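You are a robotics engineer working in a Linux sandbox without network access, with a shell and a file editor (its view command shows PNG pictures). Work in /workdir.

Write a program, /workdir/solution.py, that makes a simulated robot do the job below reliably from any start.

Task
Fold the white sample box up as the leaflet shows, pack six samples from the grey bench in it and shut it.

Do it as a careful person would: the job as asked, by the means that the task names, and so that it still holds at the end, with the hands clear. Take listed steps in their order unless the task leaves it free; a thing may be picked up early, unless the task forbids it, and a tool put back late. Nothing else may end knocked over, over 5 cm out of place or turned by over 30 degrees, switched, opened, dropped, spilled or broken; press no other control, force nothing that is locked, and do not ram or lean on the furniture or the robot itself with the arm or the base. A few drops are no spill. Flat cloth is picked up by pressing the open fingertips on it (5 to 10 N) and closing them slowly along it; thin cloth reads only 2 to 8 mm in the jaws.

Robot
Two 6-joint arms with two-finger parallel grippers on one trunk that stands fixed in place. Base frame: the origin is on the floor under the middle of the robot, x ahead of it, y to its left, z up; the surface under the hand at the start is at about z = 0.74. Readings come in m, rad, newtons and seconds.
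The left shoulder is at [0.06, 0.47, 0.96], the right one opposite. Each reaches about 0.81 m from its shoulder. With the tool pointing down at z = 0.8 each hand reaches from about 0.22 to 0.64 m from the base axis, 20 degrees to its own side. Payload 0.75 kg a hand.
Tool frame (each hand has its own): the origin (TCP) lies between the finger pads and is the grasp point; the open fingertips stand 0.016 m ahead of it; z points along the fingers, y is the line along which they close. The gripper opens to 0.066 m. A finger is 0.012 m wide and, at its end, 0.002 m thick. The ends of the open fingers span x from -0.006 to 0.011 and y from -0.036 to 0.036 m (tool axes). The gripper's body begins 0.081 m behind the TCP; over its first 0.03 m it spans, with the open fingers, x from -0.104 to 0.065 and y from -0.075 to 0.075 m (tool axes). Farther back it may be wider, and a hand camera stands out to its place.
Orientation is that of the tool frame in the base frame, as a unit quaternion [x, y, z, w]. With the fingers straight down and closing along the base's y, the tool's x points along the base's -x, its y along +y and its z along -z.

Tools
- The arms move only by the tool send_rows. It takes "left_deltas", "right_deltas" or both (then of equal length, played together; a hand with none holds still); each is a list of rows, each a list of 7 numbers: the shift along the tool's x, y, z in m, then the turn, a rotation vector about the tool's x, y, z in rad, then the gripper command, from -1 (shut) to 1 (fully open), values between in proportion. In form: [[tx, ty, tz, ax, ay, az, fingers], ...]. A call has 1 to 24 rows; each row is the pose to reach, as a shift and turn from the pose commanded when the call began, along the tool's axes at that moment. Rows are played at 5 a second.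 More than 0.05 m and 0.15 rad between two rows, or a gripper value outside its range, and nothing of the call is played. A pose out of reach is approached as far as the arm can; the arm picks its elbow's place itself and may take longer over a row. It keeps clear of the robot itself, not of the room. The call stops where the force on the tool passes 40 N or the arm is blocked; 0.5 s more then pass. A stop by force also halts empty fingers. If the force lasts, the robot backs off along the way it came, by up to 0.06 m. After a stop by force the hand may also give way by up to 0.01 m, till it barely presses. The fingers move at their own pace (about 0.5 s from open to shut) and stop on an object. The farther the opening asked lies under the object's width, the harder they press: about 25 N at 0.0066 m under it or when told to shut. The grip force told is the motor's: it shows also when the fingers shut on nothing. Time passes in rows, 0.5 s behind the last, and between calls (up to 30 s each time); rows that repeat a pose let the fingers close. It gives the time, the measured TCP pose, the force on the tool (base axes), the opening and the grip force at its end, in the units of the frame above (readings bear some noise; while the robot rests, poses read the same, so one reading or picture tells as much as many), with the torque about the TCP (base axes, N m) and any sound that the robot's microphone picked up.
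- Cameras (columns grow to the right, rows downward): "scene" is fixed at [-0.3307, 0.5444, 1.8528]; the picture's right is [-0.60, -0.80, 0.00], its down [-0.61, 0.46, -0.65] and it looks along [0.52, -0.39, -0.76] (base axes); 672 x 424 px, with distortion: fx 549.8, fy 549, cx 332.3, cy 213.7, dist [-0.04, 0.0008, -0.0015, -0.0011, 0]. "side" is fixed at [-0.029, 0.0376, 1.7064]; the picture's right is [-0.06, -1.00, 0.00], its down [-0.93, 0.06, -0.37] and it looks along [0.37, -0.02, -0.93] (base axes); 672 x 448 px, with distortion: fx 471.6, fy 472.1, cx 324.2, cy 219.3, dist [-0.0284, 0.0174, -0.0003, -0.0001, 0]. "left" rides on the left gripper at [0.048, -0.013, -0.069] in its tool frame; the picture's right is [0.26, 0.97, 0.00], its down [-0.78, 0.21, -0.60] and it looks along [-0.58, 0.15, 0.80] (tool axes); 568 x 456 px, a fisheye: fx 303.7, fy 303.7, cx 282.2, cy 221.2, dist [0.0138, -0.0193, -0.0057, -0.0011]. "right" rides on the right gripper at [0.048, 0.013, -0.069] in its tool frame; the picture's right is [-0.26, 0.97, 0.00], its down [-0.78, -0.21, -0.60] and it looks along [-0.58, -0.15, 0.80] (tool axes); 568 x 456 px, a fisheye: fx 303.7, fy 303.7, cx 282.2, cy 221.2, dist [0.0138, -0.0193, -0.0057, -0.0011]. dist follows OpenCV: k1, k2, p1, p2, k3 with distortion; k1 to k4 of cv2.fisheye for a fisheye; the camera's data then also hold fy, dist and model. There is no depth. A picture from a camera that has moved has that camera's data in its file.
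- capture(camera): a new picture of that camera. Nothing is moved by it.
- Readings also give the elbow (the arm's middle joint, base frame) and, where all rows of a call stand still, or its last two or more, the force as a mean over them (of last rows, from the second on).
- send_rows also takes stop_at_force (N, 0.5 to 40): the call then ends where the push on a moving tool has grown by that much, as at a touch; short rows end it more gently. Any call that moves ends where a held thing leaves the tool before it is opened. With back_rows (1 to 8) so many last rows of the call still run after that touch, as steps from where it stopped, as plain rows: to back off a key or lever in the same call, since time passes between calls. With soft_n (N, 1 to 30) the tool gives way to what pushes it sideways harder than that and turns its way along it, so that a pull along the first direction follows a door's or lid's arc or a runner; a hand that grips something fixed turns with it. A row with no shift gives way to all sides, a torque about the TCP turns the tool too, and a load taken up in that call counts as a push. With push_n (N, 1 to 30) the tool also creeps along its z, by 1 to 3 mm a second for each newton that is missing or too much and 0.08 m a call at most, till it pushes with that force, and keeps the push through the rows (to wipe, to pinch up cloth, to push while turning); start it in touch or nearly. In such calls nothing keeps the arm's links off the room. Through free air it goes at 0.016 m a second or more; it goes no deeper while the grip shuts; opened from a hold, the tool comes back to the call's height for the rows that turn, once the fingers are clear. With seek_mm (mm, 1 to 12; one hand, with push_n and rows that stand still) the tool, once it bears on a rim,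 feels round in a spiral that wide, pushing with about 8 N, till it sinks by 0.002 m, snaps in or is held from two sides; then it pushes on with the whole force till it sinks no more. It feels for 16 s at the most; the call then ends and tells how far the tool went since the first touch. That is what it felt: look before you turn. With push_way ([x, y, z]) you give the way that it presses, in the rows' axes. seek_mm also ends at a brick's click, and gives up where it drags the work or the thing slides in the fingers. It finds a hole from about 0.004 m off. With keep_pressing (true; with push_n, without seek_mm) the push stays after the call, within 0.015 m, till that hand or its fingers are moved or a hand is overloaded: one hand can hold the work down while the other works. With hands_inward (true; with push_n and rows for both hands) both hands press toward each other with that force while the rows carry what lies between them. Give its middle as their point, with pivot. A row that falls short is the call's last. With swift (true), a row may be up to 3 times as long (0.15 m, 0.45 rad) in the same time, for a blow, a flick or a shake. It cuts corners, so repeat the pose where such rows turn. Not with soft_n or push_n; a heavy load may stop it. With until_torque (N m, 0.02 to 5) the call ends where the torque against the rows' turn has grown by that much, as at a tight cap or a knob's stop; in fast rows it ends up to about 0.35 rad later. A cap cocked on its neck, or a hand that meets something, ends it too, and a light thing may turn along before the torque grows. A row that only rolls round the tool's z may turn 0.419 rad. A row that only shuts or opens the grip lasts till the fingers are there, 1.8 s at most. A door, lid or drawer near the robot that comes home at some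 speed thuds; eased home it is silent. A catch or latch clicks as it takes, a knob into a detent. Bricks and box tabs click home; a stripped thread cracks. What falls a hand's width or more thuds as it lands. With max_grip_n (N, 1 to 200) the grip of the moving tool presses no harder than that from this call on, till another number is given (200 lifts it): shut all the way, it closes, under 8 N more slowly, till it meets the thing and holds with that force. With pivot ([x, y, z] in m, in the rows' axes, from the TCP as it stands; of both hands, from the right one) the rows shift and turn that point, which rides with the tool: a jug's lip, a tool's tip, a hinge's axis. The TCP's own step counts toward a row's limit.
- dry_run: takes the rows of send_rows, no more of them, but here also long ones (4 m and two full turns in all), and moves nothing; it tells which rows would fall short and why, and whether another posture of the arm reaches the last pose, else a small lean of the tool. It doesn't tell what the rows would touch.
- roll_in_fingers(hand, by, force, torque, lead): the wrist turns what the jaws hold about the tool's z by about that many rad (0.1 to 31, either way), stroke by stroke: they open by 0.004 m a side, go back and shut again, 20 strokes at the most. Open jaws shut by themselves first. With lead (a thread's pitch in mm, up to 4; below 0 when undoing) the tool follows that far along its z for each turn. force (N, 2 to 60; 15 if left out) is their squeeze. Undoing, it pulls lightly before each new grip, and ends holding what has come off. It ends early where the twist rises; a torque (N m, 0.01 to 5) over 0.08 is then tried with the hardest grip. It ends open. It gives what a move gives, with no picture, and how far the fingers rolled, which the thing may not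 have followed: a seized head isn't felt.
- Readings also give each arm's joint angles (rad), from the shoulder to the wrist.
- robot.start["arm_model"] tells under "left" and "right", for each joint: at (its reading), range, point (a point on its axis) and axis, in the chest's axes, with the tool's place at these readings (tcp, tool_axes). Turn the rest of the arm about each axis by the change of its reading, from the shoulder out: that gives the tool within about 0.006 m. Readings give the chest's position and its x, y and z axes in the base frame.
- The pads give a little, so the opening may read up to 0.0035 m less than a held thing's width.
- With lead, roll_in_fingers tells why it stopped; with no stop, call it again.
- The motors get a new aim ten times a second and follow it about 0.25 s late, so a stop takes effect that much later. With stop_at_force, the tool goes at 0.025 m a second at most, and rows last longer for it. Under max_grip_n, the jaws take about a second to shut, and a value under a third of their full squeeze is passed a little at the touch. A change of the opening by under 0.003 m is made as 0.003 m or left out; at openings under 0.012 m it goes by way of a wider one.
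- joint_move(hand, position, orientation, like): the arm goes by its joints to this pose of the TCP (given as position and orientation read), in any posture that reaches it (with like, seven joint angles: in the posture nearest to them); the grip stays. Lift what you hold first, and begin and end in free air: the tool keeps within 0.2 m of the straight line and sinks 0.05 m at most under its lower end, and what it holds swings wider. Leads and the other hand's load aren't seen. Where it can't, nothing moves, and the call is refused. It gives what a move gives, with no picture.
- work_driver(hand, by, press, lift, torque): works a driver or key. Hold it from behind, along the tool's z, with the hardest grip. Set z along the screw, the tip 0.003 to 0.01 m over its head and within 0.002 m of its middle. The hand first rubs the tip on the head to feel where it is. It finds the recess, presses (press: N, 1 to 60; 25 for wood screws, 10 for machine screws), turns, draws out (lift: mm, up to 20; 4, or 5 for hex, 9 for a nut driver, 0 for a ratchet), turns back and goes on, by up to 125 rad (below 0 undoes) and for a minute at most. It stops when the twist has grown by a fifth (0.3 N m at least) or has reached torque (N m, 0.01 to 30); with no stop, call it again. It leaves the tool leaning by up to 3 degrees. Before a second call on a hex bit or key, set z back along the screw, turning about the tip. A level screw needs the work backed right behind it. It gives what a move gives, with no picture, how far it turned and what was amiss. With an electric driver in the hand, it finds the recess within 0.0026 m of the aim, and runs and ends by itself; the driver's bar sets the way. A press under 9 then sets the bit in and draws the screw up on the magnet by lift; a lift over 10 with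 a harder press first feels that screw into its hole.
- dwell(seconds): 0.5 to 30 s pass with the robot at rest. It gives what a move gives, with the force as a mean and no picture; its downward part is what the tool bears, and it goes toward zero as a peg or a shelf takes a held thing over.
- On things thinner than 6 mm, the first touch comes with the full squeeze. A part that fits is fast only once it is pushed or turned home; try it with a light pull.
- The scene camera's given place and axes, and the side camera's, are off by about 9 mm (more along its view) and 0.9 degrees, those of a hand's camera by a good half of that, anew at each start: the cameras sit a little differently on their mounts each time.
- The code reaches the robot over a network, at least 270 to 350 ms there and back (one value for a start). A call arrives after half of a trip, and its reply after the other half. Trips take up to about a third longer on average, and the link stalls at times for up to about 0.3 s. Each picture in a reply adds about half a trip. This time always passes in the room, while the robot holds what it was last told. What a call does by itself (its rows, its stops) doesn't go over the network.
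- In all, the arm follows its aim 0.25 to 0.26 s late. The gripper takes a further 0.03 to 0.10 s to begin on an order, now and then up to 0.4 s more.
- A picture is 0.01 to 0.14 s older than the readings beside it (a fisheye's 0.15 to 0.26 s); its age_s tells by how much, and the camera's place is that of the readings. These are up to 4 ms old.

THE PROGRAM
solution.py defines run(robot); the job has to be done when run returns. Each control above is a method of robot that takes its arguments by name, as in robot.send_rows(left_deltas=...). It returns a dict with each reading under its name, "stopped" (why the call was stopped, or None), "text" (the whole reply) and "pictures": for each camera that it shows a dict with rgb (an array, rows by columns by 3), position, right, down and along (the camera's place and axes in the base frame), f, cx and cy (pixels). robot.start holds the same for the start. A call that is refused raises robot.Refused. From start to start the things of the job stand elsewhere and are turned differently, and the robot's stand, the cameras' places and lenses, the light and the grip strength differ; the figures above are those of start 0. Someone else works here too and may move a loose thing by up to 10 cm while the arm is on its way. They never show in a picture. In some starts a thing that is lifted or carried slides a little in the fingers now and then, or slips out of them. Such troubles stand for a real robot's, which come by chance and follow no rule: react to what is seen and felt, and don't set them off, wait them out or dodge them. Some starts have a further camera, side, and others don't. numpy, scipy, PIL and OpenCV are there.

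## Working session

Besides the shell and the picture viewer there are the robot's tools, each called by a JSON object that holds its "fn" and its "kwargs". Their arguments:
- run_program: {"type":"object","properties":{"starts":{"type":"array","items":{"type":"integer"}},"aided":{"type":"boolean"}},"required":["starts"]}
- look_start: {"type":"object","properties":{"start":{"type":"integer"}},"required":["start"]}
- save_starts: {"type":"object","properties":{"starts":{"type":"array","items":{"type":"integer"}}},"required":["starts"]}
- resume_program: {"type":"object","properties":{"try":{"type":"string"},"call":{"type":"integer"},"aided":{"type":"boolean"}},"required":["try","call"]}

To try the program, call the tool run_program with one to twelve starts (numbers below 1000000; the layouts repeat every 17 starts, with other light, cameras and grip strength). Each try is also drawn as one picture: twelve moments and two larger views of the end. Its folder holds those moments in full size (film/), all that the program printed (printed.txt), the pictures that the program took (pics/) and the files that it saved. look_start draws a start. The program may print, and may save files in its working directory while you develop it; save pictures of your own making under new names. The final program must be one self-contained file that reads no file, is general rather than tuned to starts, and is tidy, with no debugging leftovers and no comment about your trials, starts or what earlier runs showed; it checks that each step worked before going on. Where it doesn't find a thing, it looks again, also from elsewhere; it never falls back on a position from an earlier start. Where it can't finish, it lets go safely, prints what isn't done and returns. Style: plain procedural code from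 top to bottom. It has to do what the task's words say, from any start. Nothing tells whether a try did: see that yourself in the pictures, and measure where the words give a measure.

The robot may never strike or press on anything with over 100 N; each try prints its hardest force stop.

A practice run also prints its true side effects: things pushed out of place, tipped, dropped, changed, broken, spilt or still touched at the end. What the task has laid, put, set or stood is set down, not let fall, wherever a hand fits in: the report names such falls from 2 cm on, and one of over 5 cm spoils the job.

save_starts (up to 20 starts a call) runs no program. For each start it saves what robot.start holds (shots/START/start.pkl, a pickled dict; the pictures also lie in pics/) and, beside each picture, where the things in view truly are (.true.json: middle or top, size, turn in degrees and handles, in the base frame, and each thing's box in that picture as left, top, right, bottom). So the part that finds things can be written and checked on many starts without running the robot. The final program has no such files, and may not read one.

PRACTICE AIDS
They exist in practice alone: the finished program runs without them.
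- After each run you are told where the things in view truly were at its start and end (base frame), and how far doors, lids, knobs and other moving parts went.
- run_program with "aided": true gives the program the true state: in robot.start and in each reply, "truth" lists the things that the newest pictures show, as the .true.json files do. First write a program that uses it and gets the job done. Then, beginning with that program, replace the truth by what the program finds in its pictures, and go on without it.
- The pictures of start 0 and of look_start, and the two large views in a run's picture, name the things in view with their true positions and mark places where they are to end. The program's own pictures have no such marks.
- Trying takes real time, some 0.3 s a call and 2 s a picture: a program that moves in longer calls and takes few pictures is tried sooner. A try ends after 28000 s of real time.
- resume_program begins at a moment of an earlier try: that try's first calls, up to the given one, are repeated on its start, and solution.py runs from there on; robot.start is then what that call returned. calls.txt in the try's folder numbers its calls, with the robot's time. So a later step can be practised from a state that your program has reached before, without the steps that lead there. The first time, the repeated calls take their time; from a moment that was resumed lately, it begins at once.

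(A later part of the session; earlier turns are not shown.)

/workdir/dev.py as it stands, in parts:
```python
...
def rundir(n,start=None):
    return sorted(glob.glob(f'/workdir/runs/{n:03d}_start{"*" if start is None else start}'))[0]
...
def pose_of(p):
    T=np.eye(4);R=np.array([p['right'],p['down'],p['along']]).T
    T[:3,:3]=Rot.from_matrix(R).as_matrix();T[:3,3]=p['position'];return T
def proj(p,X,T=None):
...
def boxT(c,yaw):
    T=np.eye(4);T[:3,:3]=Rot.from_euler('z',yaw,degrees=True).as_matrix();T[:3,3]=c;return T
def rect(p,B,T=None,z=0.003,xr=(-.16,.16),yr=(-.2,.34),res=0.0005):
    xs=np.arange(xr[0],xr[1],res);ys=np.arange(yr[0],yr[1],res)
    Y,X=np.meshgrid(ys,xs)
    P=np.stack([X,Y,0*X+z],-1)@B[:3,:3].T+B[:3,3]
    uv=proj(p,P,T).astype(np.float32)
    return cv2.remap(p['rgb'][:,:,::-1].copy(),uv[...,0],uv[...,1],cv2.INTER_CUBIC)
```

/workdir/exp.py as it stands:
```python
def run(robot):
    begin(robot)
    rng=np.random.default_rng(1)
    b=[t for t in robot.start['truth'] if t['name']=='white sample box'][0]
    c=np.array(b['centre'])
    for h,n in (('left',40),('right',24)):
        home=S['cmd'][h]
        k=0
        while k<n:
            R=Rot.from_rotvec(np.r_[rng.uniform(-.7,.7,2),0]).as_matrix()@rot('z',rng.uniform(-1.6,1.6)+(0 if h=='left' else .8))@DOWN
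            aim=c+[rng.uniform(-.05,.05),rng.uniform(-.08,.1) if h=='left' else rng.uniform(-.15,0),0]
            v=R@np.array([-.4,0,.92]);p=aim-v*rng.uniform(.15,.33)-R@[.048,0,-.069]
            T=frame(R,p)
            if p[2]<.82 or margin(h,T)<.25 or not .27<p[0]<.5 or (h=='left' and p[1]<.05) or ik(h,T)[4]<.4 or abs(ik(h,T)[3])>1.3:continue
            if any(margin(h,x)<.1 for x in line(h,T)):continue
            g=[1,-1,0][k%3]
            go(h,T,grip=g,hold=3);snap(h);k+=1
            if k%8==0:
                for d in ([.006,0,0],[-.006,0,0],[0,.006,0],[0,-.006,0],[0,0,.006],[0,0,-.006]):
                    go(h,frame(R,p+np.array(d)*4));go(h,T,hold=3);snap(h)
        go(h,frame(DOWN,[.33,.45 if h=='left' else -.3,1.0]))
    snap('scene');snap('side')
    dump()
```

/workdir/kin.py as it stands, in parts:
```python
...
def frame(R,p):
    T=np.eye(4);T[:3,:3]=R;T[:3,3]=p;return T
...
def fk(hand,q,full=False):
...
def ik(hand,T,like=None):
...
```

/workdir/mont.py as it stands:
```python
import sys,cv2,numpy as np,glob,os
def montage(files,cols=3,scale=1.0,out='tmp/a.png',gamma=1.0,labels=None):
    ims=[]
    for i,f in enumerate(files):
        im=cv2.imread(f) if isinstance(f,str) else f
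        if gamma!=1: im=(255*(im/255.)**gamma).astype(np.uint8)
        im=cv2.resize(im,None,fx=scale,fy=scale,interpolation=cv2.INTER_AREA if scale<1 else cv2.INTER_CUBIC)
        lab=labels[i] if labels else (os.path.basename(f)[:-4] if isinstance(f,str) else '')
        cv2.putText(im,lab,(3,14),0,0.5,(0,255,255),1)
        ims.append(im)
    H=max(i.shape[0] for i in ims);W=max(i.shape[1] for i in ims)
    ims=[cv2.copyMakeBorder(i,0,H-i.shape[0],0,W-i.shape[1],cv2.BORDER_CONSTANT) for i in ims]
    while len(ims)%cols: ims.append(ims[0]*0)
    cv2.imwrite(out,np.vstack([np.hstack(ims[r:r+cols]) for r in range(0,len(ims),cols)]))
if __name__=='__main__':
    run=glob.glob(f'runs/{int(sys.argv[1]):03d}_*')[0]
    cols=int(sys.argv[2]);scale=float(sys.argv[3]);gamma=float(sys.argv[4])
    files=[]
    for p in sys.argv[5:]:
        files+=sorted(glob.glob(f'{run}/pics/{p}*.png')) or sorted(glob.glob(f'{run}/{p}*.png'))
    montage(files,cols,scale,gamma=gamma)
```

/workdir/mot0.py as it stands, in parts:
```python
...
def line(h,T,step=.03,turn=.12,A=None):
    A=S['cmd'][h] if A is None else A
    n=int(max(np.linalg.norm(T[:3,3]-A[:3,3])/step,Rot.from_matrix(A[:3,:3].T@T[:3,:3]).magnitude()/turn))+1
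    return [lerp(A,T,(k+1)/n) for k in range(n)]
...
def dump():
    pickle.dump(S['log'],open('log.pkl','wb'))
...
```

{"fn": "run_program", "kwargs": {"starts": [1,7], "aided": true}}

```text
start 1: the program ran to its end; ended at 440 s after 278 calls; force stops 0; side effects: none; picture: runs/004_start1/film.png
truly, at the start (base frame, m): white sample box middle [0.374, 0.135, 0.741], turned 12.0 degrees; sample middle [0.51, -0.205, 0.749], turned -97.0 degrees; white sample box inside top [0.374, 0.137, 0.743], turned 12.0 degrees; sample middle [0.417, -0.132, 0.749], turned -105.0 degrees; sample middle [0.543, -0.086, 0.749], turned -62.0 degrees; sample middle [0.316, -0.118, 0.749], turned -105.0 degrees; sample middle [0.432, -0.264, 0.749], turned -88.0 degrees; sample middle [0.352, -0.233, 0.749], turned -60.0 degrees; white sample box front wall middle [0.396, 0.033, 0.741], turned to -0.0 degrees (shut 90.0, open 0.0); white sample box wall top middle [0.401, 0.008, 0.741], turned to -0.0 degrees (shut 90.0, open 0.0); white sample box left front ear middle [0.28, 0.006, 0.741], turned to -0.0 degrees (shut 90.0, open 0.0); white sample box left side middle [0.257, 0.11, 0.741], turned to 0.0 degrees (shut 90.0, open 0.0); white sample box inner wall middle [0.406, -0.017, 0.741], turned to 0.0 degrees (shut 90.0, open 0.0); white sample box right front ear middle [0.513, 0.055, 0.741], turned to -0.0 degrees (shut 90.0, open 0.0); white sample box back wall middle [0.353, 0.237, 0.741], turned to -0.0 degrees (shut 90.0, open 0.0); white sample box right side middle [0.491, 0.159, 0.741], turned to 0.0 degrees (shut 90.0, open 0.0)
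truly, at the end (base frame, m): white sample box middle [0.374, 0.135, 0.741], turned 12.0 degrees; sample middle [0.51, -0.205, 0.749], turned -97.0 degrees; white sample box inside top [0.374, 0.137, 0.743], turned 12.0 degrees; sample middle [0.417, -0.132, 0.749], turned -105.0 degrees; sample middle [0.543, -0.086, 0.749], turned -62.0 degrees; sample middle [0.316, -0.118, 0.749], turned -105.0 degrees; sample middle [0.432, -0.264, 0.749], turned -88.0 degrees; sample middle [0.352, -0.233, 0.749], turned -60.0 degrees; white sample box lid flap middle [0.313, 0.426, 0.741], turned to 0.0 degrees (shut 90.0, open 0.0); white sample box lid middle [0.332, 0.334, 0.741], turned to 0.0 degrees (shut 90.0, open 0.0); white sample box right lid wing middle [0.439, 0.359, 0.741], turned to 0.0 degrees (shut 90.0, open 0.0); white sample box left lid wing middle [0.225, 0.314, 0.741], turned to 0.0 degrees (shut 90.0, open 0.0); white sample box back wall middle [0.353, 0.237, 0.741], turned to -0.0 degrees (shut 90.0, open 0.0); white sample box right back ear middle [0.469, 0.261, 0.741], turned to 0.0 degrees (shut 90.0, open 0.0); white sample box left back ear middle [0.236, 0.212, 0.741], turned to 0.0 degrees (shut 90.0, open 0.0); white sample box inner wall middle [0.406, -0.017, 0.741], turned to 0.0 degrees (shut 90.0, open 0.0)
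truly, parts that move: white sample box front wall turns from 90 (shut) to 0 (open) degrees: -0 at the start, -0 to -0 on the way, -0 at the end; white sample box wall top turns from 90 (shut) to 0 (open) degrees: -0 at the start, -0 to -0 on the way, -0 at the end; white sample box left front ear turns from 90 (shut) to 0 (open) degrees: -0 at the start, -0 to -0 on the way, -0 at the end; white sample box left side turns from 90 (shut) to 0 (open) degrees: 0 at the start, 0 to 0 on the way, 0 at the end; white sample box inner wall turns from 90 (shut) to 0 (open) degrees: 0 at the start, 0 to 0 on the way, 0 at the end; white sample box right front ear turns from 90 (shut) to 0 (open) degrees: -0 at the start, -0 to -0 on the way, -0 at the end; white sample box back wall turns from 90 (shut) to 0 (open) degrees: -0 at the start, -0 to -0 on the way, -0 at the end; white sample box right side turns from 90 (shut) to 0 (open) degrees: 0 at the start, 0 to 0 on the way, 0 at the end

start 7: the program ran to its end; ended at 422 s after 278 calls; force stops 0; side effects: none; picture: runs/004_start7/film.png
truly, at the start (base frame, m): white sample box middle [0.389, 0.145, 0.741], turned 8.0 degrees; sample middle [0.488, -0.149, 0.749], turned -88.0 degrees; white sample box inside top [0.389, 0.146, 0.743], turned 8.0 degrees; sample middle [0.519, -0.224, 0.749], turned -82.0 degrees; sample middle [0.422, -0.239, 0.749], turned -78.0 degrees; sample middle [0.321, -0.248, 0.749], turned -67.0 degrees; sample middle [0.405, -0.112, 0.749], turned -96.0 degrees; sample middle [0.318, -0.102, 0.749], turned -119.0 degrees; white sample box front wall middle [0.403, 0.041, 0.741], turned to -0.0 degrees (shut 90.0, open 0.0); white sample box left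 front ear middle [0.285, 0.023, 0.741], turned to -0.0 degrees (shut 90.0, open 0.0); white sample box wall top middle [0.406, 0.016, 0.741], turned to -0.0 degrees (shut 90.0, open 0.0); white sample box inner wall middle [0.41, -0.01, 0.741], turned to 0.0 degrees (shut 90.0, open 0.0); white sample box left side middle [0.271, 0.129, 0.741], turned to 0.0 degrees (shut 90.0, open 0.0); white sample box right front ear middle [0.521, 0.054, 0.741], turned to -0.0 degrees (shut 90.0, open 0.0); white sample box back wall middle [0.375, 0.248, 0.741], turned to -0.0 degrees (shut 90.0, open 0.0); white sample box right side middle [0.507, 0.16, 0.741], turned to 0.0 degrees (shut 90.0, open 0.0)
truly, at the end (base frame, m): white sample box middle [0.389, 0.145, 0.741], turned 8.0 degrees; sample middle [0.488, -0.149, 0.749], turned -88.0 degrees; white sample box inside top [0.389, 0.146, 0.743], turned 8.0 degrees; sample middle [0.519, -0.224, 0.749], turned -82.0 degrees; sample middle [0.422, -0.239, 0.749], turned -78.0 degrees; sample middle [0.321, -0.248, 0.749], turned -67.0 degrees; sample middle [0.405, -0.112, 0.749], turned -96.0 degrees; sample middle [0.318, -0.102, 0.749], turned -119.0 degrees; white sample box lid flap middle [0.35, 0.44, 0.741], turned to 0.0 degrees (shut 90.0, open 0.0); white sample box lid middle [0.362, 0.346, 0.741], turned to 0.0 degrees (shut 90.0, open 0.0); white sample box left lid wing middle [0.254, 0.335, 0.741], turned to 0.0 degrees (shut 90.0, open 0.0); white sample box right lid wing middle [0.47, 0.363, 0.741], turned to 0.0 degrees (shut 90.0, open 0.0); white sample box back wall middle [0.375, 0.248, 0.741], turned to -0.0 degrees (shut 90.0, open 0.0); white sample box left back ear middle [0.258, 0.232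, 0.741], turned to 0.0 degrees (shut 90.0, open 0.0); white sample box right back ear middle [0.493, 0.263, 0.741], turned to 0.0 degrees (shut 90.0, open 0.0); white sample box inner wall middle [0.41, -0.01, 0.741], turned to 0.0 degrees (shut 90.0, open 0.0)
truly, parts that move: white sample box front wall turns from 90 (shut) to 0 (open) degrees: -0 at the start, -0 to -0 on the way, -0 at the end; white sample box left front ear turns from 90 (shut) to 0 (open) degrees: -0 at the start, -0 to -0 on the way, -0 at the end; white sample box wall top turns from 90 (shut) to 0 (open) degrees: -0 at the start, -0 to -0 on the way, -0 at the end; white sample box inner wall turns from 90 (shut) to 0 (open) degrees: 0 at the start, 0 to 0 on the way, 0 at the end; white sample box left side turns from 90 (shut) to 0 (open) degrees: 0 at the start, 0 to 0 on the way, 0 at the end; white sample box right front ear turns from 90 (shut) to 0 (open) degrees: -0 at the start, -0 to -0 on the way, -0 at the end; white sample box back wall turns from 90 (shut) to 0 (open) degrees: -0 at the start, -0 to -0 on the way, -0 at the end; white sample box right side turns from 90 (shut) to 0 (open) degrees: 0 at the start, 0 to 0 on the way, 0 at the end
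```

```bash
cd /workdir; ls runs/ runs/004* runs/005* | grep -v png | head -30
```

```text
runs/:
002_start0
003_start1
004_start1
004_start7

runs/004_start1:
calls.txt
film
log.pkl
pics
printed.txt
solution.py

runs/004_start7:
calls.txt
film
log.pkl
pics
printed.txt
solution.pyls: cannot access 'runs/005*': No such file or directory
```

```bash
cd /workdir; cat > flat.py <<'EOF'
from dev import *
from kin import *
from scipy import ndimage as ndi
HALF=[(0,-175),(34,-175),(35,-178),(70,-178),(71,-175),(90.5,-175),(90.5,-126.5),(96.5,-126.5),(96.5,-125),None,(99.5,-132),(99.5,-135.5),(130,-135.5),(139.5,-118),(139.5,-78.5),(141.5,-78.5),(141.5,78.5),(139.5,78.5),(139.5,112),(130,129.5),(101,129.5),None,(96,136),(106,140),(118,153),(128,173),(128,259),(94,271),None,(92.5,273),(92.5,279.5),(86,280),(75,316),(0,316)]
def outline(HALF,step=4.):
    P=[];N=[]
    for s in (1,-1):
        for a,b in zip(HALF[:-1],HALF[1:]):
            if a is None or b is None:continue
            a=np.array(a,float);b=np.array(b,float);L=np.linalg.norm(b-a)
            if L<7:continue
            n=max(1,int(L/step));d=(b-a)/L
            for t in np.linspace(2,L-2,n):
                P.append((a+d*t)*[s,1]);N.append(np.array([d[1],-d[0]])*[s,1])
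    return np.c_[P,np.zeros(len(P))]/1000,np.c_[N,np.zeros(len(P))]
def samp(g,uv): return ndi.map_coordinates(g,[uv[...,1],uv[...,0]],order=1,cval=np.nan)
def nudge(T,x):
    return T@frame(Rot.from_rotvec(x[:3]).as_matrix(),x[3:])
def fitflat(p,B,T0=None,HALF=HALF,coarse=True,th=0.003):
    P,N=outline(HALF)
    P=P@B[:3,:3].T+B[:3,3];N=N@B[:3,:3].T
    T=pose_of(p) if T0 is None else T0.copy()
    g=p['rgb'].astype(np.float32).min(2);g=cv2.GaussianBlur(g,(0,0),.7)
    W=np.percentile(g,97)
    if coarse:
        w=np.clip((g/W-.45)/.25,0,1);w=cv2.GaussianBlur(w,(0,0),2.5)
        best=(-1,T)
        for rng,st in ((8,2),(2,1)):
            Tb=best[1]
            for a in np.arange(-rng,rng+.1,st):
              for b in np.arange(-rng,rng+.1,st):
                for c in np.arange(-rng,rng+.1,st*2):
                    Tk=nudge(Tb,np.radians([a,b,c,0,0,0]))
                    s=np.nansum(samp(w,proj(p,P[::3]-N[::3]*.005,Tk))-samp(w,proj(p,P[::3]+N[::3]*.005,Tk)))
                    if s>best[0]:best=(s,Tk)
        T=best[1]
    for R in (14,10,7,5,4,3,3):
        Q=P.copy();Q[:,2]+=np.where(((T[:3,3]-P)*N).sum(1)>0,0,th)
        uv=proj(p,Q,T);t=proj(p,Q+np.cross([0,0,1],N)*.001,T)-uv;t/=np.linalg.norm(t,axis=1,keepdims=True)+1e-12
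        n=np.c_[t[:,1],-t[:,0]];n*=np.sign(((proj(p,Q+N*.001,T)-uv)*n).sum(1))[:,None]
        s=np.arange(-R-3,R+3.01,.5)
        G=samp(g,uv[:,None]+s[None,:,None]*n[:,None])
        D=(G[:,4:-8]-G[:,8:-4]);lo=G[:,12:];hi=G[:,:-12];s=s[6:-6]
        D=np.where((lo>.13*W)&(hi>.5*W)&(lo<.75*hi),D,0);D=np.nan_to_num(D)
        k=D.argmax(1);i=np.arange(len(k));ok=(k>0)&(k<len(s)-1)&(D[i,k]>.1*W);k=np.clip(k,1,len(s)-2)
        a,b,c=D[i,k-1],D[i,k],D[i,k+1];e=s[k]+.25*(a-c)/(a-2*b+c-1e-9);ok&=(a>0)&(c>0)
        J=np.stack([((proj(p,Q,nudge(T,np.eye(6)[j]*1e-5))-uv)*n).sum(1)/1e-5 for j in range(6)],1)
        x=np.zeros(6)
        for it in range(5):
            r=e-J@x;w_=ok/(1+(r/(R/6))**2)
            H=J.T@(J*w_[:,None])+np.diag([1/.1**2]*3+[1/.02**2]*3)
            x=np.linalg.solve(H,J.T@(w_*e))
        T=nudge(T,x)
    r=e-J@x
    return T,dict(n=int((ok&(abs(r)<1)).sum()),rms=float(np.sqrt(np.mean(r[ok]**2))) if ok.any() else 9,cov=np.linalg.inv(H),uv=uv,ok=ok,r=r,px=((proj(p,Q+N*.001,T)-uv)*n).sum(1))
if __name__=='__main__':
    for st,B in ((1,boxT([.374,.135,.74],12)),(7,boxT([.389,.145,.74],8))):
        L=[l for l in pickle.load(open(rundir(4,st)+'/log.pkl','rb')) if 'pic' in l]
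        for l in L:
            l['T'],l['info']=fitflat(l['pic'],B)
        print([(l['info']['n'],round(l['info']['rms'],1)) for l in L][::3])
        pickle.dump((L,B),open(f'tmp/cal{st}.pkl','wb'))
EOF
time python3 flat.py; python3 -c "
from flat import *
acc=0;ws=0
for st in (1,7):
    L,B=pickle.load(open(f'tmp/cal{st}.pkl','rb'))
    for l in L:
        if l['info']['n']<150 or l['cam'] in('scene','side'):continue
        p=l['pic'];im=rect(p,B,l['T'],res=0.00033,z=.003).astype(float).mean(2)
        W=np.percentile(p['rgb'].mean(2),97);im/=W
        w=cv2.erode((im>.17).astype(np.uint8),np.ones((9,9))).astype(float)
        xs=np.arange(-.16,.16,.00033);ys=np.arange(-.2,.34,.00033);Y,X=np.meshgrid(ys,xs)
        c=np.linalg.inv(B)@l['T'][:,3];d2=(X-c[0])**2+(Y-c[1])**2+c[2]**2
        w*=(c[2]/d2)**4
        acc=acc+w*im;ws=ws+w
m=acc/(ws+1e-9);im=cv2.cvtColor(np.clip((m-.3)*340,0,255).astype(np.uint8),cv2.COLOR_GRAY2BGR)
np.save('tmp/mosaic.npy',m)
for s in (1,):
    for a,b in zip(HALF[:-1],HALF[1:]):
        if a and b: cv2.line(im,*[(int((v[1]+200)/.33*16),int((s*v[0]+160)/.33*16)) for v in (a,b)],(0,0,255),1,cv2.LINE_AA,4)
cv2.imwrite('tmp/a.png',im)
"
```

```text
[(116, 0.8), (234, 0.6), (116, 0.7), (166, 0.5), (169, 0.5), (192, 0.7), (151, 0.4), (145, 0.5), (152, 0.5), (144, 0.5), (154, 0.5), (189, 0.5), (104, 0.7), (102, 0.7), (243, 0.6), (119, 0.8), (170, 0.6), (166, 0.5), (171, 0.5), (171, 0.6), (215, 0.6), (160, 0.4), (162, 0.4), (157, 0.4), (181, 0.5), (168, 0.4), (112, 0.2), (121, 0.3), (155, 0.6), (175, 0.5), (198, 0.5), (256, 0.5), (261, 0.5), (188, 0.5), (160, 0.6), (167, 0.5), (153, 0.6), (156, 0.6)]
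[(258, 0.5), (208, 0.5), (113, 0.6), (170, 0.4), (165, 0.5), (104, 0.9), (185, 0.7), (164, 0.5), (160, 0.5), (164, 0.5), (141, 0.5), (179, 0.5), (108, 0.7), (105, 0.6), (190, 0.4), (230, 0.4), (193, 0.5), (99, 0.5), (99, 0.5), (126, 0.5), (113, 0.7), (123, 0.8), (106, 0.8), (111, 0.8), (204, 0.6), (171, 0.5), (118, 0.8), (145, 0.7), (211, 0.4), (217, 0.6), (140, 0.4), (227, 0.5), (232, 0.5), (183, 0.6), (222, 0.4), (206, 0.6), (202, 0.5), (203, 0.6)]
real	0m14.254s
user	0m14.048s
sys	0m0.352s
```

View /workdir/tmp/a.png

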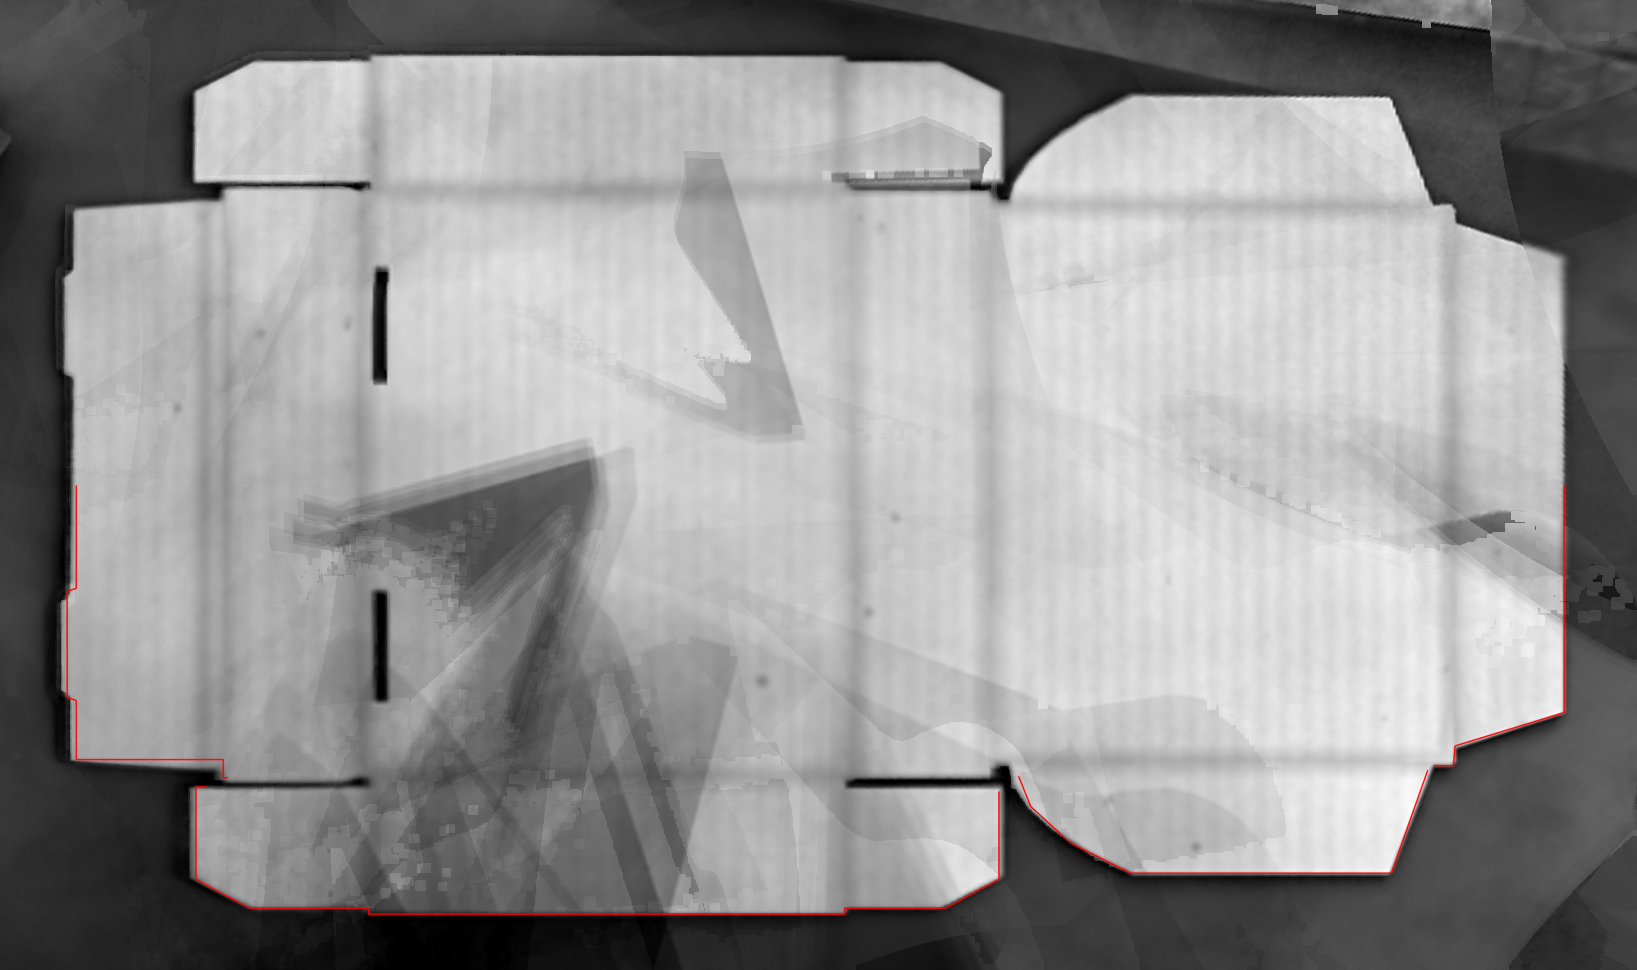

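```bash
cd /workdir; cat > ba.py <<'EOF'
from flat import *
H=[(0,-175.5),(34,-175.5),(35,-178.5),(70,-178.5),(71,-175.5),(90.5,-175.5),(94,-133.5),None,(99.5,-135.5),(130,-135.5),(139.5,-118),(139.5,-78.5),(141.5,-78.5),(141.5,78.5),(139.5,78.5),(139.5,112),(130,130.5),(99.5,130.5),None,(93,133),(101,136),(110,143),(119,155),(128,173),(128,259),(93,273),None,(86,280),(75,316),(0,316)]
data=[]
for st in (1,7):
    L,B=pickle.load(open(f'tmp/cal{st}.pkl','rb'))
    data+=[(l,B) for l in L if l['info']['n']>130 and l['cam'] in ('left','right')][::2]
for it in range(5):
    P,N=outline(H);num=np.zeros(len(P));den=np.zeros(len(P))
    for l,B in data:
        l['T'],i=fitflat(l['pic'],B,l['T'],H,coarse=False)
        w=i['ok']*(abs(i['r'])<1.5)*i['px']**2;num+=w*i['r']/i['px'];den+=w
    e=num/(den+1e-9);n=len(P)//2
    idx=[k for k,v in enumerate(H) if v];A=[];b=[];c=0
    for k,(a,bb) in enumerate(zip(H[:-1],H[1:])):
        if a is None or bb is None:continue
        Ln=np.linalg.norm(np.subtract(a,bb))
        if Ln<7:continue
        for t in np.linspace(2,Ln-2,max(1,int(Ln/4)))/Ln:
            row=np.zeros((len(H),2));row[k]=(1-t)*N[c,:2];row[k+1]=t*N[c,:2];A.append(row.ravel());b.append((e[c]+e[c+n])/2);c+=1
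    A=np.array(A);x=np.linalg.solve(A.T@A+.3*np.eye(A.shape[1]),A.T@b).reshape(-1,2)
    H=[None if v is None else tuple(np.round(np.array(v)+d,1).tolist()) for v,d in zip(H,x)]
    print(np.std(b),np.mean([l['info']['rms'] for l,B in data]),i['rms'])
print(H)
for st in (1,7):
    L,B=pickle.load(open(f'tmp/cal{st}.pkl','rb'))
    for l in L:l['T'],l['info']=fitflat(l['pic'],B,l['T'],H,coarse=False)
    pickle.dump((L,B),open(f'tmp/cal{st}.pkl','wb'))
    for l in L[::4]:
        h=l['cam']
        if h in('scene','side'):continue
        N=pose_of(l['pic']);T=l['T'];tool=fk(h,l['r'][h+'_joint angles']);E=T@np.linalg.inv(N)
        print(h,l['info']['n'],round(l['info']['rms'],2),'rot',np.degrees(Rot.from_matrix(E[:3,:3]).as_rotvec()).round(1),'tcp',((E@tool)[:3,3]-tool[:3,3]).round(4)*1000,'lag',(tool[:3,3]-l['cmd'][h][:3,3]).round(4)*1000,l['r'][h+'_force'])
EOF
python3 ba.py
```

```text
0.26685945510184533 0.5118607295095086 0.4148956185785102
0.1498765612722143 0.5118607295095086 0.35404889533440365
0.10397777472287797 0.5118607295095086 0.33062952949943775
0.08422544742787073 0.5118607295095086 0.32760600266256373
0.08032609096743427 0.5118607295095086 0.3213299121278441
[(0.0, -175.5), (34.0, -175.5), (35.0, -178.1), (70.0, -178.7), (71.0, -175.6), (90.8, -175.5), (93.6, -133.5), None, (99.5, -135.6), (130.1, -135.6), (139.5, -117.1), (139.5, -78.5), (141.4, -78.5), (141.3, 78.5), (139.4, 78.5), (139.3, 111.0), (129.3, 130.7), (99.5, 131.0), None, (92.6, 133.9), (100.3, 136.7), (109.4, 143.6), (118.4, 155.4), (128.7, 174.6), (128.7, 258.4), (92.7, 272.5), None, (86.9, 280.2), (75.4, 315.5), (-0.0, 315.8)]
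left 134 0.31 rot [-3.9  2.3 -0.4] tcp [1.5 5.2 6.1] lag [-0.4 -0.6  1.9] [-2.7, 1.6, 2.1]
left 117 0.19 rot [-3.6  0.1  1.2] tcp [5.6 0.8 7.7] lag [ 0.2 -4.2 -3.7] [7.5, -3.5, -3.5]
left 173 0.18 rot [-2.8  0.9  0.7] tcp [4.1 3.1 1.3] lag [ 0.7  1.1 -1.2] [7.4, -2.1, -1.4]
left 177 0.26 rot [-2.7  0.8  0.6] tcp [3.8 3.3 1.2] lag [ 1.4 -2.6  5. ] [0.3, 0.0, 4.5]
left 131 0.32 rot [-2.9  1.5  0.9] tcp [ 2.1  4.6 -0.1] lag [ 0.1 -3.5 -2.6] [7.3, -5.1, -2.0]
left 76 0.48 rot [-3.   2.9 -0.2] tcp [1.2 7.4 3.2] lag [ 1.2 -0.6 -5.5] [9.4, -8.5, -2.2]
left 167 0.26 rot [1.9 3.2 2.9] tcp [ 1.3 21.3 -4.6] lag [1.4 1.9 2.5] [-3.0, 7.8, 2.0]
left 149 0.32 rot [-3.2  2.  -1.3] tcp [-8.5  4.1  3.3] lag [-2.6  0.8 -0.4] [-10.6, 7.1, -4.0]
left 133 0.38 rot [-4.2  1.   0.4] tcp [4.  1.7 7.7] lag [-3.8 -2.9  1.5] [-9.3, 3.4, 0.9]
left 121 0.35 rot [-3.1  3.3 -0.6] tcp [-1.1  7.2  1.9] lag [ 2.   0.5 -5.8] [10.5, -7.5, -3.0]
left 124 0.36 rot [-3.   3.2 -0.7] tcp [-1.4  7.1  1.8] lag [ 1.9 -3.6  7.8] [1.1, -1.0, 2.4]
left 198 0.21 rot [-0.1  2.4  1. ] tcp [ 2.6  9.2 -4. ] lag [-0.4 -2.3 -2.9] [4.0, -7.4, -1.9]
left 199 0.38 rot [-5.1  2.8  0. ] tcp [1.2 4.1 4.1] lag [-1.7  0.6 -9.6] [5.6, -3.0, -4.2]
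left 183 0.26 rot [-6.4  1.  -0.5] tcp [3.2 4.  3.7] lag [-2.7  1.4 -1.9] [-11.9, 2.5, -0.1]
left 134 0.42 rot [-3.8  1.7  0.5] tcp [4.1 1.6 3.9] lag [ 0.8 -1.4 -2.8] [6.4, -3.2, -3.1]
left 231 0.24 rot [-0.9  4.7  0.2] tcp [-4.6 10.3 -2.6] lag [ 0.1  2.2 -4.7] [2.2, -2.9, -2.7]
left 161 0.3 rot [-0.8  5.3  0.3] tcp [-4.2  9.6 -2.4] lag [ 2.2 -0.  -9.3] [7.4, -12.9, -2.9]
left 170 0.32 rot [-0.7  5.2  0.2] tcp [-3.9  9.4 -2.7] lag [ 0.9 -2.3  5.1] [1.4, -1.8, 2.4]
right 188 0.29 rot [-0.5 -0.2  1.3] tcp [-1.3  0.3  2.2] lag [  0.9   1.3 -13. ] [14.8, 11.3, -1.5]
right 294 0.4 rot [-1.  -0.9  1.1] tcp [ 3.7 -1.7  3.9] lag [ -3.   -2.6 -13.5] [-0.2, -0.4, -5.4]
right 112 0.13 rot [-1.  -0.9  1.2] tcp [ 1.9 -0.7  3.2] lag [  0.1  -0.9 -13.2] [5.1, 13.5, -3.6]
right 172 0.32 rot [-1.  -0.5  1. ] tcp [-0.4 -0.9  3.8] lag [-1.3 -1.1 -6.5] [-5.1, -8.0, -3.5]
right 234 0.3 rot [-0.7 -0.9  1.5] tcp [ 3.2 -2.   0.4] lag [-1.7  0.2 -0.8] [-8.3, -6.4, 2.5]
right 264 0.35 rot [-0.8 -0.6  1.6] tcp [ 2.4 -5.  -1.3] lag [  1.2  -0.3 -10.7] [10.7, 5.4, -3.9]
right 272 0.32 rot [-0.9 -0.6  1.6] tcp [ 2.3 -4.7 -1.1] lag [3.2 0.6 4.9] [0.6, 0.6, 2.5]
right 258 0.35 rot [-0.8 -1.   1.1] tcp [3.2 0.8 6. ] lag [ 0.5  0.1 -7.3] [3.0, 8.6, -4.1]
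right 156 0.29 rot [-0.9 -0.8  1.2] tcp [ 4.3 -0.7  2. ] lag [ 0.8 -1.4 -0.2] [-7.5, -6.3, 1.6]
right 170 0.25 rot [-0.8 -1.   1.5] tcp [ 3.1 -2.3 -0.2] lag [ -0.9  -0.  -13.6] [14.2, 9.6, -4.8]
left 269 0.32 rot [-1.  -1.1 -3.5] tcp [ -2.4 -10.4   3.7] lag [ 3.7 -1.4  4.2] [2.1, -1.1, 3.0]
left 234 0.19 rot [-0.4 -3.3 -1.3] tcp [ 0.5  3.2 -1.4] lag [-2.4  0.4  0.4] [-11.7, 5.4, -1.3]
left 172 0.25 rot [-0.2 -0.4 -4.1] tcp [ -7.8 -13.3   4.3] lag [ 3.4 -0.4 -1.8] [2.3, -7.4, -3.5]
left 179 0.25 rot [-0.2 -0.5 -4.1] tcp [ -8.1 -13.1   4.3] lag [ 0.3 -3.3  4.3] [-1.6, 0.4, 2.7]
left 159 0.32 rot [ 1.2 -2.8 -2.9] tcp [-2.7  1.7  4.5] lag [ 0.6 -2.3  0.5] [6.7, -4.1, -0.2]
left 127 0.18 rot [ 0.2 -2.  -2.6] tcp [ 0.9 -1.   1.8] lag [0.2 2.4 0.8] [-9.8, 5.9, 1.0]
left 168 0.34 rot [-1.3 -1.3 -2.6] tcp [ 0.9 -6.6  1.5] lag [2.1 1.  3.2] [-10.9, 12.2, 1.3]
left 200 0.23 rot [-0.2 -2.7 -1.3] tcp [ 0.2  3.2 -4.5] lag [-1.7 -1.9  0.5] [-5.5, 1.4, 1.5]
left 161 0.23 rot [-0.2 -3.1 -2.8] tcp [-0.1 -0.9  3.6] lag [ 2.4  1.2 -1.7] [8.1, -4.5, -1.9]
left 120 0.36 rot [ 0.2 -2.5 -2.3] tcp [-0.3  1.1  1.2] lag [ 0.5  1.6 -7.1] [11.7, -3.7, -3.6]
left 119 0.38 rot [ 0.2 -2.5 -2.3] tcp [-0.3  1.5  1. ] lag [ 2.8 -1.8  6.5] [1.7, -0.1, 2.8]
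left 118 0.28 rot [-0.5 -2.5 -2.8] tcp [-0.  -2.7  3.4] lag [-0.6  1.9  3.1] [-9.2, 7.0, -1.0]
left 208 0.27 rot [-0.5 -3.2 -3.4] tcp [-3.1 -4.6  5.7] lag [-1.9 -4.  -0.9] [3.4, -7.5, -1.1]
left 103 0.23 rot [-0.8 -2.2 -2.5] tcp [ 2.7 -0.3  0.8] lag [-1.9 -0.6  2.1] [-9.2, 5.4, 1.8]
left 109 0.24 rot [-1.1 -1.6 -3.7] tcp [-1.7 -4.7  6. ] lag [ 0.2  1.  -5.8] [8.5, -7.1, -3.8]
left 131 0.42 rot [ 0.5 -3.2 -2.7] tcp [-0.9  2.6  2.3] lag [-0.3 -0.3 -3.3] [8.5, -2.4, -4.2]
left 138 0.18 rot [-0.5 -2.  -3. ] tcp [ 1.4 -0.3  3. ] lag [ 0.   1.4 -5.2] [9.3, -4.4, -2.9]
left 136 0.34 rot [-0.4 -2.1 -3. ] tcp [ 1.2 -0.4  3. ] lag [ 2.  -4.7  4.9] [1.0, -1.2, 3.3]
right 221 0.23 rot [-2.6 -1.4 -0.8] tcp [ 3.4 -3.8 -5.1] lag [-0.2 -2.6 -5.9] [-5.2, -5.1, -1.8]
right 194 0.28 rot [-5.4  1.1  0.1] tcp [-4.   4.1 -6.7] lag [ -1.    3.4 -14.1] [16.2, 12.1, -0.8]
right 137 0.43 rot [-3.6 -0.3 -0.1] tcp [ 1.8 -3.9 -8.9] lag [ -1.2  -0.8 -11.6] [11.2, 11.2, -3.7]
right 222 0.29 rot [-0.6 -3.5 -1.1] tcp [ 4.7 -1.7 -0.6] lag [ 1.4 -4.2 -8.4] [-1.9, -6.2, -1.5]
right 230 0.35 rot [-1.7 -2.  -1. ] tcp [ 3.  -2.4 -4. ] lag [ 2.9 -3.5 -0.9] [-4.6, -11.2, 2.3]
right 244 0.27 rot [-3.1 -1.2 -0.9] tcp [ 2.  -4.5 -5.1] lag [  2.3  -1.6 -11.6] [10.2, 9.9, -2.9]
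right 249 0.26 rot [-3.  -1.2 -0.9] tcp [ 1.9 -4.  -5. ] lag [4.8 0.2 4.7] [0.8, 0.7, 3.7]
right 143 0.38 rot [-1.1 -3.3 -1.5] tcp [ 0.1  2.4 -0.3] lag [ 3.5 -3.4 -0.4] [-2.4, -10.9, 1.1]
right 150 0.22 rot [-0.6 -2.9 -0.6] tcp [ 4.4  0.4 -0. ] lag [ 4.9 -1.5 -8.1] [4.7, 10.5, -2.7]
right 213 0.37 rot [ 0.5 -2.2  0.2] tcp [6.7 2.7 3.2] lag [ 0.2  1.2 -7.5] [4.3, 9.5, -2.6]
```

```bash
cd /workdir
cat > errm.py <<'EOF'
from flat import *
from scipy.optimize import least_squares
def camT(h):
    s=1 if h=='left' else -1
    return None
def grav(h,q):
    T,ax,pt=fk(h,q,True)
    w=pt[3];e=pt[2];p0=pt[0]
    ms=[(0.8,(p0+e)/2,1),(0.45,(e+w)/2,2),(0.4,w,3),(0.1,w+(T[:3,3]-w)*.25,4),(0.6,T[:3,3]+T[:3,:3]@[-.015,0,-.1],5)]
    tau=np.zeros(6)
    for m,c,k in ms:
        for j in range(k+1):tau[j]+=ax[j]@np.cross(c-pt[j],[0,0,-9.81*m])
    return tau
def err(A,Bm):
    D=np.linalg.inv(A)@Bm;return np.r_[Rot.from_matrix(D[:3,:3]).as_rotvec(),D[:3,3]]
if __name__=='__main__':
  for st in (1,7):
    L,B=pickle.load(open(f'tmp/cal{st}.pkl','rb'))
    for h in ('left','right'):
        D=[l for l in L if l['cam']==h and l['info']['n']>90]
        Q=[np.delete(l['r'][h+'_joint angles'],2) for l in D]
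        Ms=[np.linalg.inv(reading:=frame(Rot.from_quat(l['r'][h+'_orientation']).as_matrix(),l['r'][h+'_position']))@pose_of(l['pic']) for l in D]
        M=frame(Rot.from_matrix([m[:3,:3] for m in Ms]).mean().as_matrix(),np.mean([m[:3,3] for m in Ms],0))
        Q=[ik(h,pose_of(l['pic'])@np.linalg.inv(M),q) for l,q in zip(D,Q)]
        if st==1:print(M)
        G=[grav(h,q) for q in Q]
        QC=[ik(h,l['cmd'][h],q)-q for l,q in zip(D,Q)]
        for name in ('off','off+g','off+g+s','off+g+lag','all'):
            def model(x,i):
                dq=x[:6].copy()
                if name!='off':dq+=x[12:18]*G[i]
                if name in('off+g+s','all'):dq+=x[18:24]*np.tanh(G[i]/.1)
                if name in('off+g+lag','all'):dq+=x[24:30]*np.tanh(QC[i]/.002)
                return nudge(boxT(x[30:33]*[1,1,0]*0,0)@fk(h,Q[i]+dq)@M,x[6:12])
            Ws=[np.linalg.cholesky(np.linalg.inv(l['info']['cov']*.3+np.diag([.001**2]*3+[.0003**2]*3))).T for l in D]
            f=lambda x:np.r_[np.concatenate([Ws[i]@err(l['T'],model(x,i)) for i,l in enumerate(D)]),x/.05]
            s=least_squares(f,np.zeros(33),loss='soft_l1');x=s.x
            E=np.array([err(l['T']@np.linalg.inv(M),model(x,i)@np.linalg.inv(M)) for i,l in enumerate(D)])
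            print(st,h,name,round(s.cost),'rot',np.degrees(E[:,:3].std(0)).round(2),'pos',(E[:,3:].std(0)*1000).round(2))
            if name in('all','off+g'):print('   off',np.degrees(x[:6]).round(2),'cam',np.degrees(x[6:9]).round(2),(x[9:12]*1000).round(1),'g',np.degrees(x[12:18]).round(2),'s',np.degrees(x[18:24]).round(2),'lag',np.degrees(x[24:30]).round(2))
            if name=='all':
                dq=np.array([ik(h,l['T']@np.linalg.inv(nudge(M,x[6:12])),q)-q for l,q in zip(D,Q)])
                pickle.dump((Q,G,QC,dq),open(f'tmp/dq{st}{h}.pkl','wb'))
EOF
time python3 errm.py
```

```text
[[ 0.2554 -0.7764 -0.5761  0.0482]
 [ 0.9668  0.2044  0.1532 -0.0131]
 [-0.0012 -0.5962  0.8029 -0.0695]
 [ 0.      0.      0.      1.    ]]
1 left off 639 rot [0.38 0.32 0.16] pos [1.62 1.64 0.97]
1 left off+g 562 rot [0.33 0.3  0.18] pos [1.49 1.66 0.95]
   off [-2.16 -0.2  -0.09  4.19  1.64 -2.01] cam [ 0.06 -0.82  1.68] [ 4.3 -1.9  1.7] g [ 0.    0.02 -0.02 -0.75  0.03 -5.59] s [0. 0. 0. 0. 0. 0.] lag [0. 0. 0. 0. 0. 0.]
1 left off+g+s 556 rot [0.33 0.29 0.18] pos [1.53 1.66 0.96]
1 left off+g+lag 560 rot [0.33 0.3  0.18] pos [1.49 1.65 0.95]
1 left all 555 rot [0.33 0.29 0.18] pos [1.53 1.65 0.96]
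   off [-2.16 -0.1  -0.07  4.19  1.63 -2.02] cam [ 0.06 -0.8   1.71] [ 4.3 -1.8  1.7] g [ 0.    0.02  0.   -0.04 -0.32 -4.07] s [ 0.   -0.1  -0.07 -0.18  0.07 -0.16] lag [-0.   -0.01 -0.   -0.01  0.   -0.02]
[[-0.2569 -0.7747 -0.5778  0.0482]
 [ 0.9664 -0.2066 -0.1526  0.0134]
 [-0.0011 -0.5976  0.8018 -0.0682]
 [ 0.      0.      0.      1.    ]]
1 right off 138 rot [0.12 0.09 0.08] pos [0.81 0.8  0.5 ]
1 right off+g 117 rot [0.12 0.1  0.08] pos [0.69 0.7  0.49]
   off [ 0.31  0.99 -0.82 -1.03  0.5  -0.3 ] cam [ 0.32  0.07 -0.31] [-2.9  1.1 -4.6] g [-0.   -0.06 -0.   -0.15 -0.3   1.15] s [0. 0. 0. 0. 0. 0.] lag [0. 0. 0. 0. 0. 0.]
1 right off+g+s 117 rot [0.12 0.1  0.08] pos [0.68 0.7  0.49]
1 right off+g+lag 116 rot [0.12 0.1  0.08] pos [0.67 0.7  0.49]
1 right all 116 rot [0.12 0.1  0.08] pos [0.66 0.7  0.49]
   off [ 0.31  0.46 -0.35 -1.01  0.51 -0.29] cam [ 0.31  0.07 -0.31] [-2.9  1.1 -4.5] g [ 0.   -0.05 -0.04 -0.18 -0.43 -0.34] s [-0.    0.46 -0.35  0.02  0.04  0.16] lag [ 0.01 -0.   -0.01 -0.02 -0.01  0.01]
7 left off 708 rot [0.32 0.26 0.22] pos [1.32 2.46 1.33]
7 left off+g 647 rot [0.36 0.26 0.17] pos [1.22 2.35 1.09]
   off [ 0.87 -0.81  0.16 -1.54 -1.74 -0.91] cam [-0.06 -1.09  0.31] [ 2.1  2.  -4.9] g [-0.    0.07  0.12  0.42 -0.14 -1.11] s [0. 0. 0. 0. 0. 0.] lag [0. 0. 0. 0. 0. 0.]
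7 left off+g+s 641 rot [0.36 0.25 0.17] pos [1.23 2.37 1.11]
7 left off+g+lag 635 rot [0.36 0.25 0.17] pos [1.25 2.35 1.07]
7 left all 628 rot [0.36 0.24 0.17] pos [1.26 2.37 1.09]
   off [ 0.87 -0.43  0.16 -1.58 -1.79 -0.9 ] cam [-0.03 -1.08  0.31] [ 2.   2.2 -5. ] g [-0.    0.08  0.09 -0.1  -0.7  -1.03] s [-0.   -0.43  0.16  0.17  0.13 -0.02] lag [-0.01 -0.02 -0.01 -0.11  0.01 -0.07]
7 right off 460 rot [0.26 0.16 0.13] pos [1.84 1.89 1.23]
7 right off+g 447 rot [0.24 0.19 0.13] pos [1.78 1.76 0.96]
   off [ 0.87  1.89 -1.42 -3.53  1.31  1.68] cam [-0.11 -1.36  0.95] [-1.2 -1.2 -2.8] g [-0.   -0.09  0.   -0.1  -0.04  0.52] s [0. 0. 0. 0. 0. 0.] lag [0. 0. 0. 0. 0. 0.]
7 right off+g+s 446 rot [0.25 0.18 0.13] pos [1.78 1.75 0.93]
7 right off+g+lag 442 rot [0.24 0.19 0.14] pos [1.77 1.74 0.96]
7 right all 440 rot [0.25 0.18 0.14] pos [1.77 1.72 0.92]
   off [ 0.85  0.92 -0.77 -2.7   1.33  1.67] cam [-0.07 -1.34  0.95] [-1.  -1.3 -2.7] g [ 0.   -0.08  0.04 -0.41  0.48 -0.63] s [ 0.    0.92 -0.77  0.07 -0.12  0.24] lag [-0.01  0.01 -0.01 -0.83  0.05 -0.03]
real	1m0.457s
user	1m10.410s
sys	0m0.116s
```

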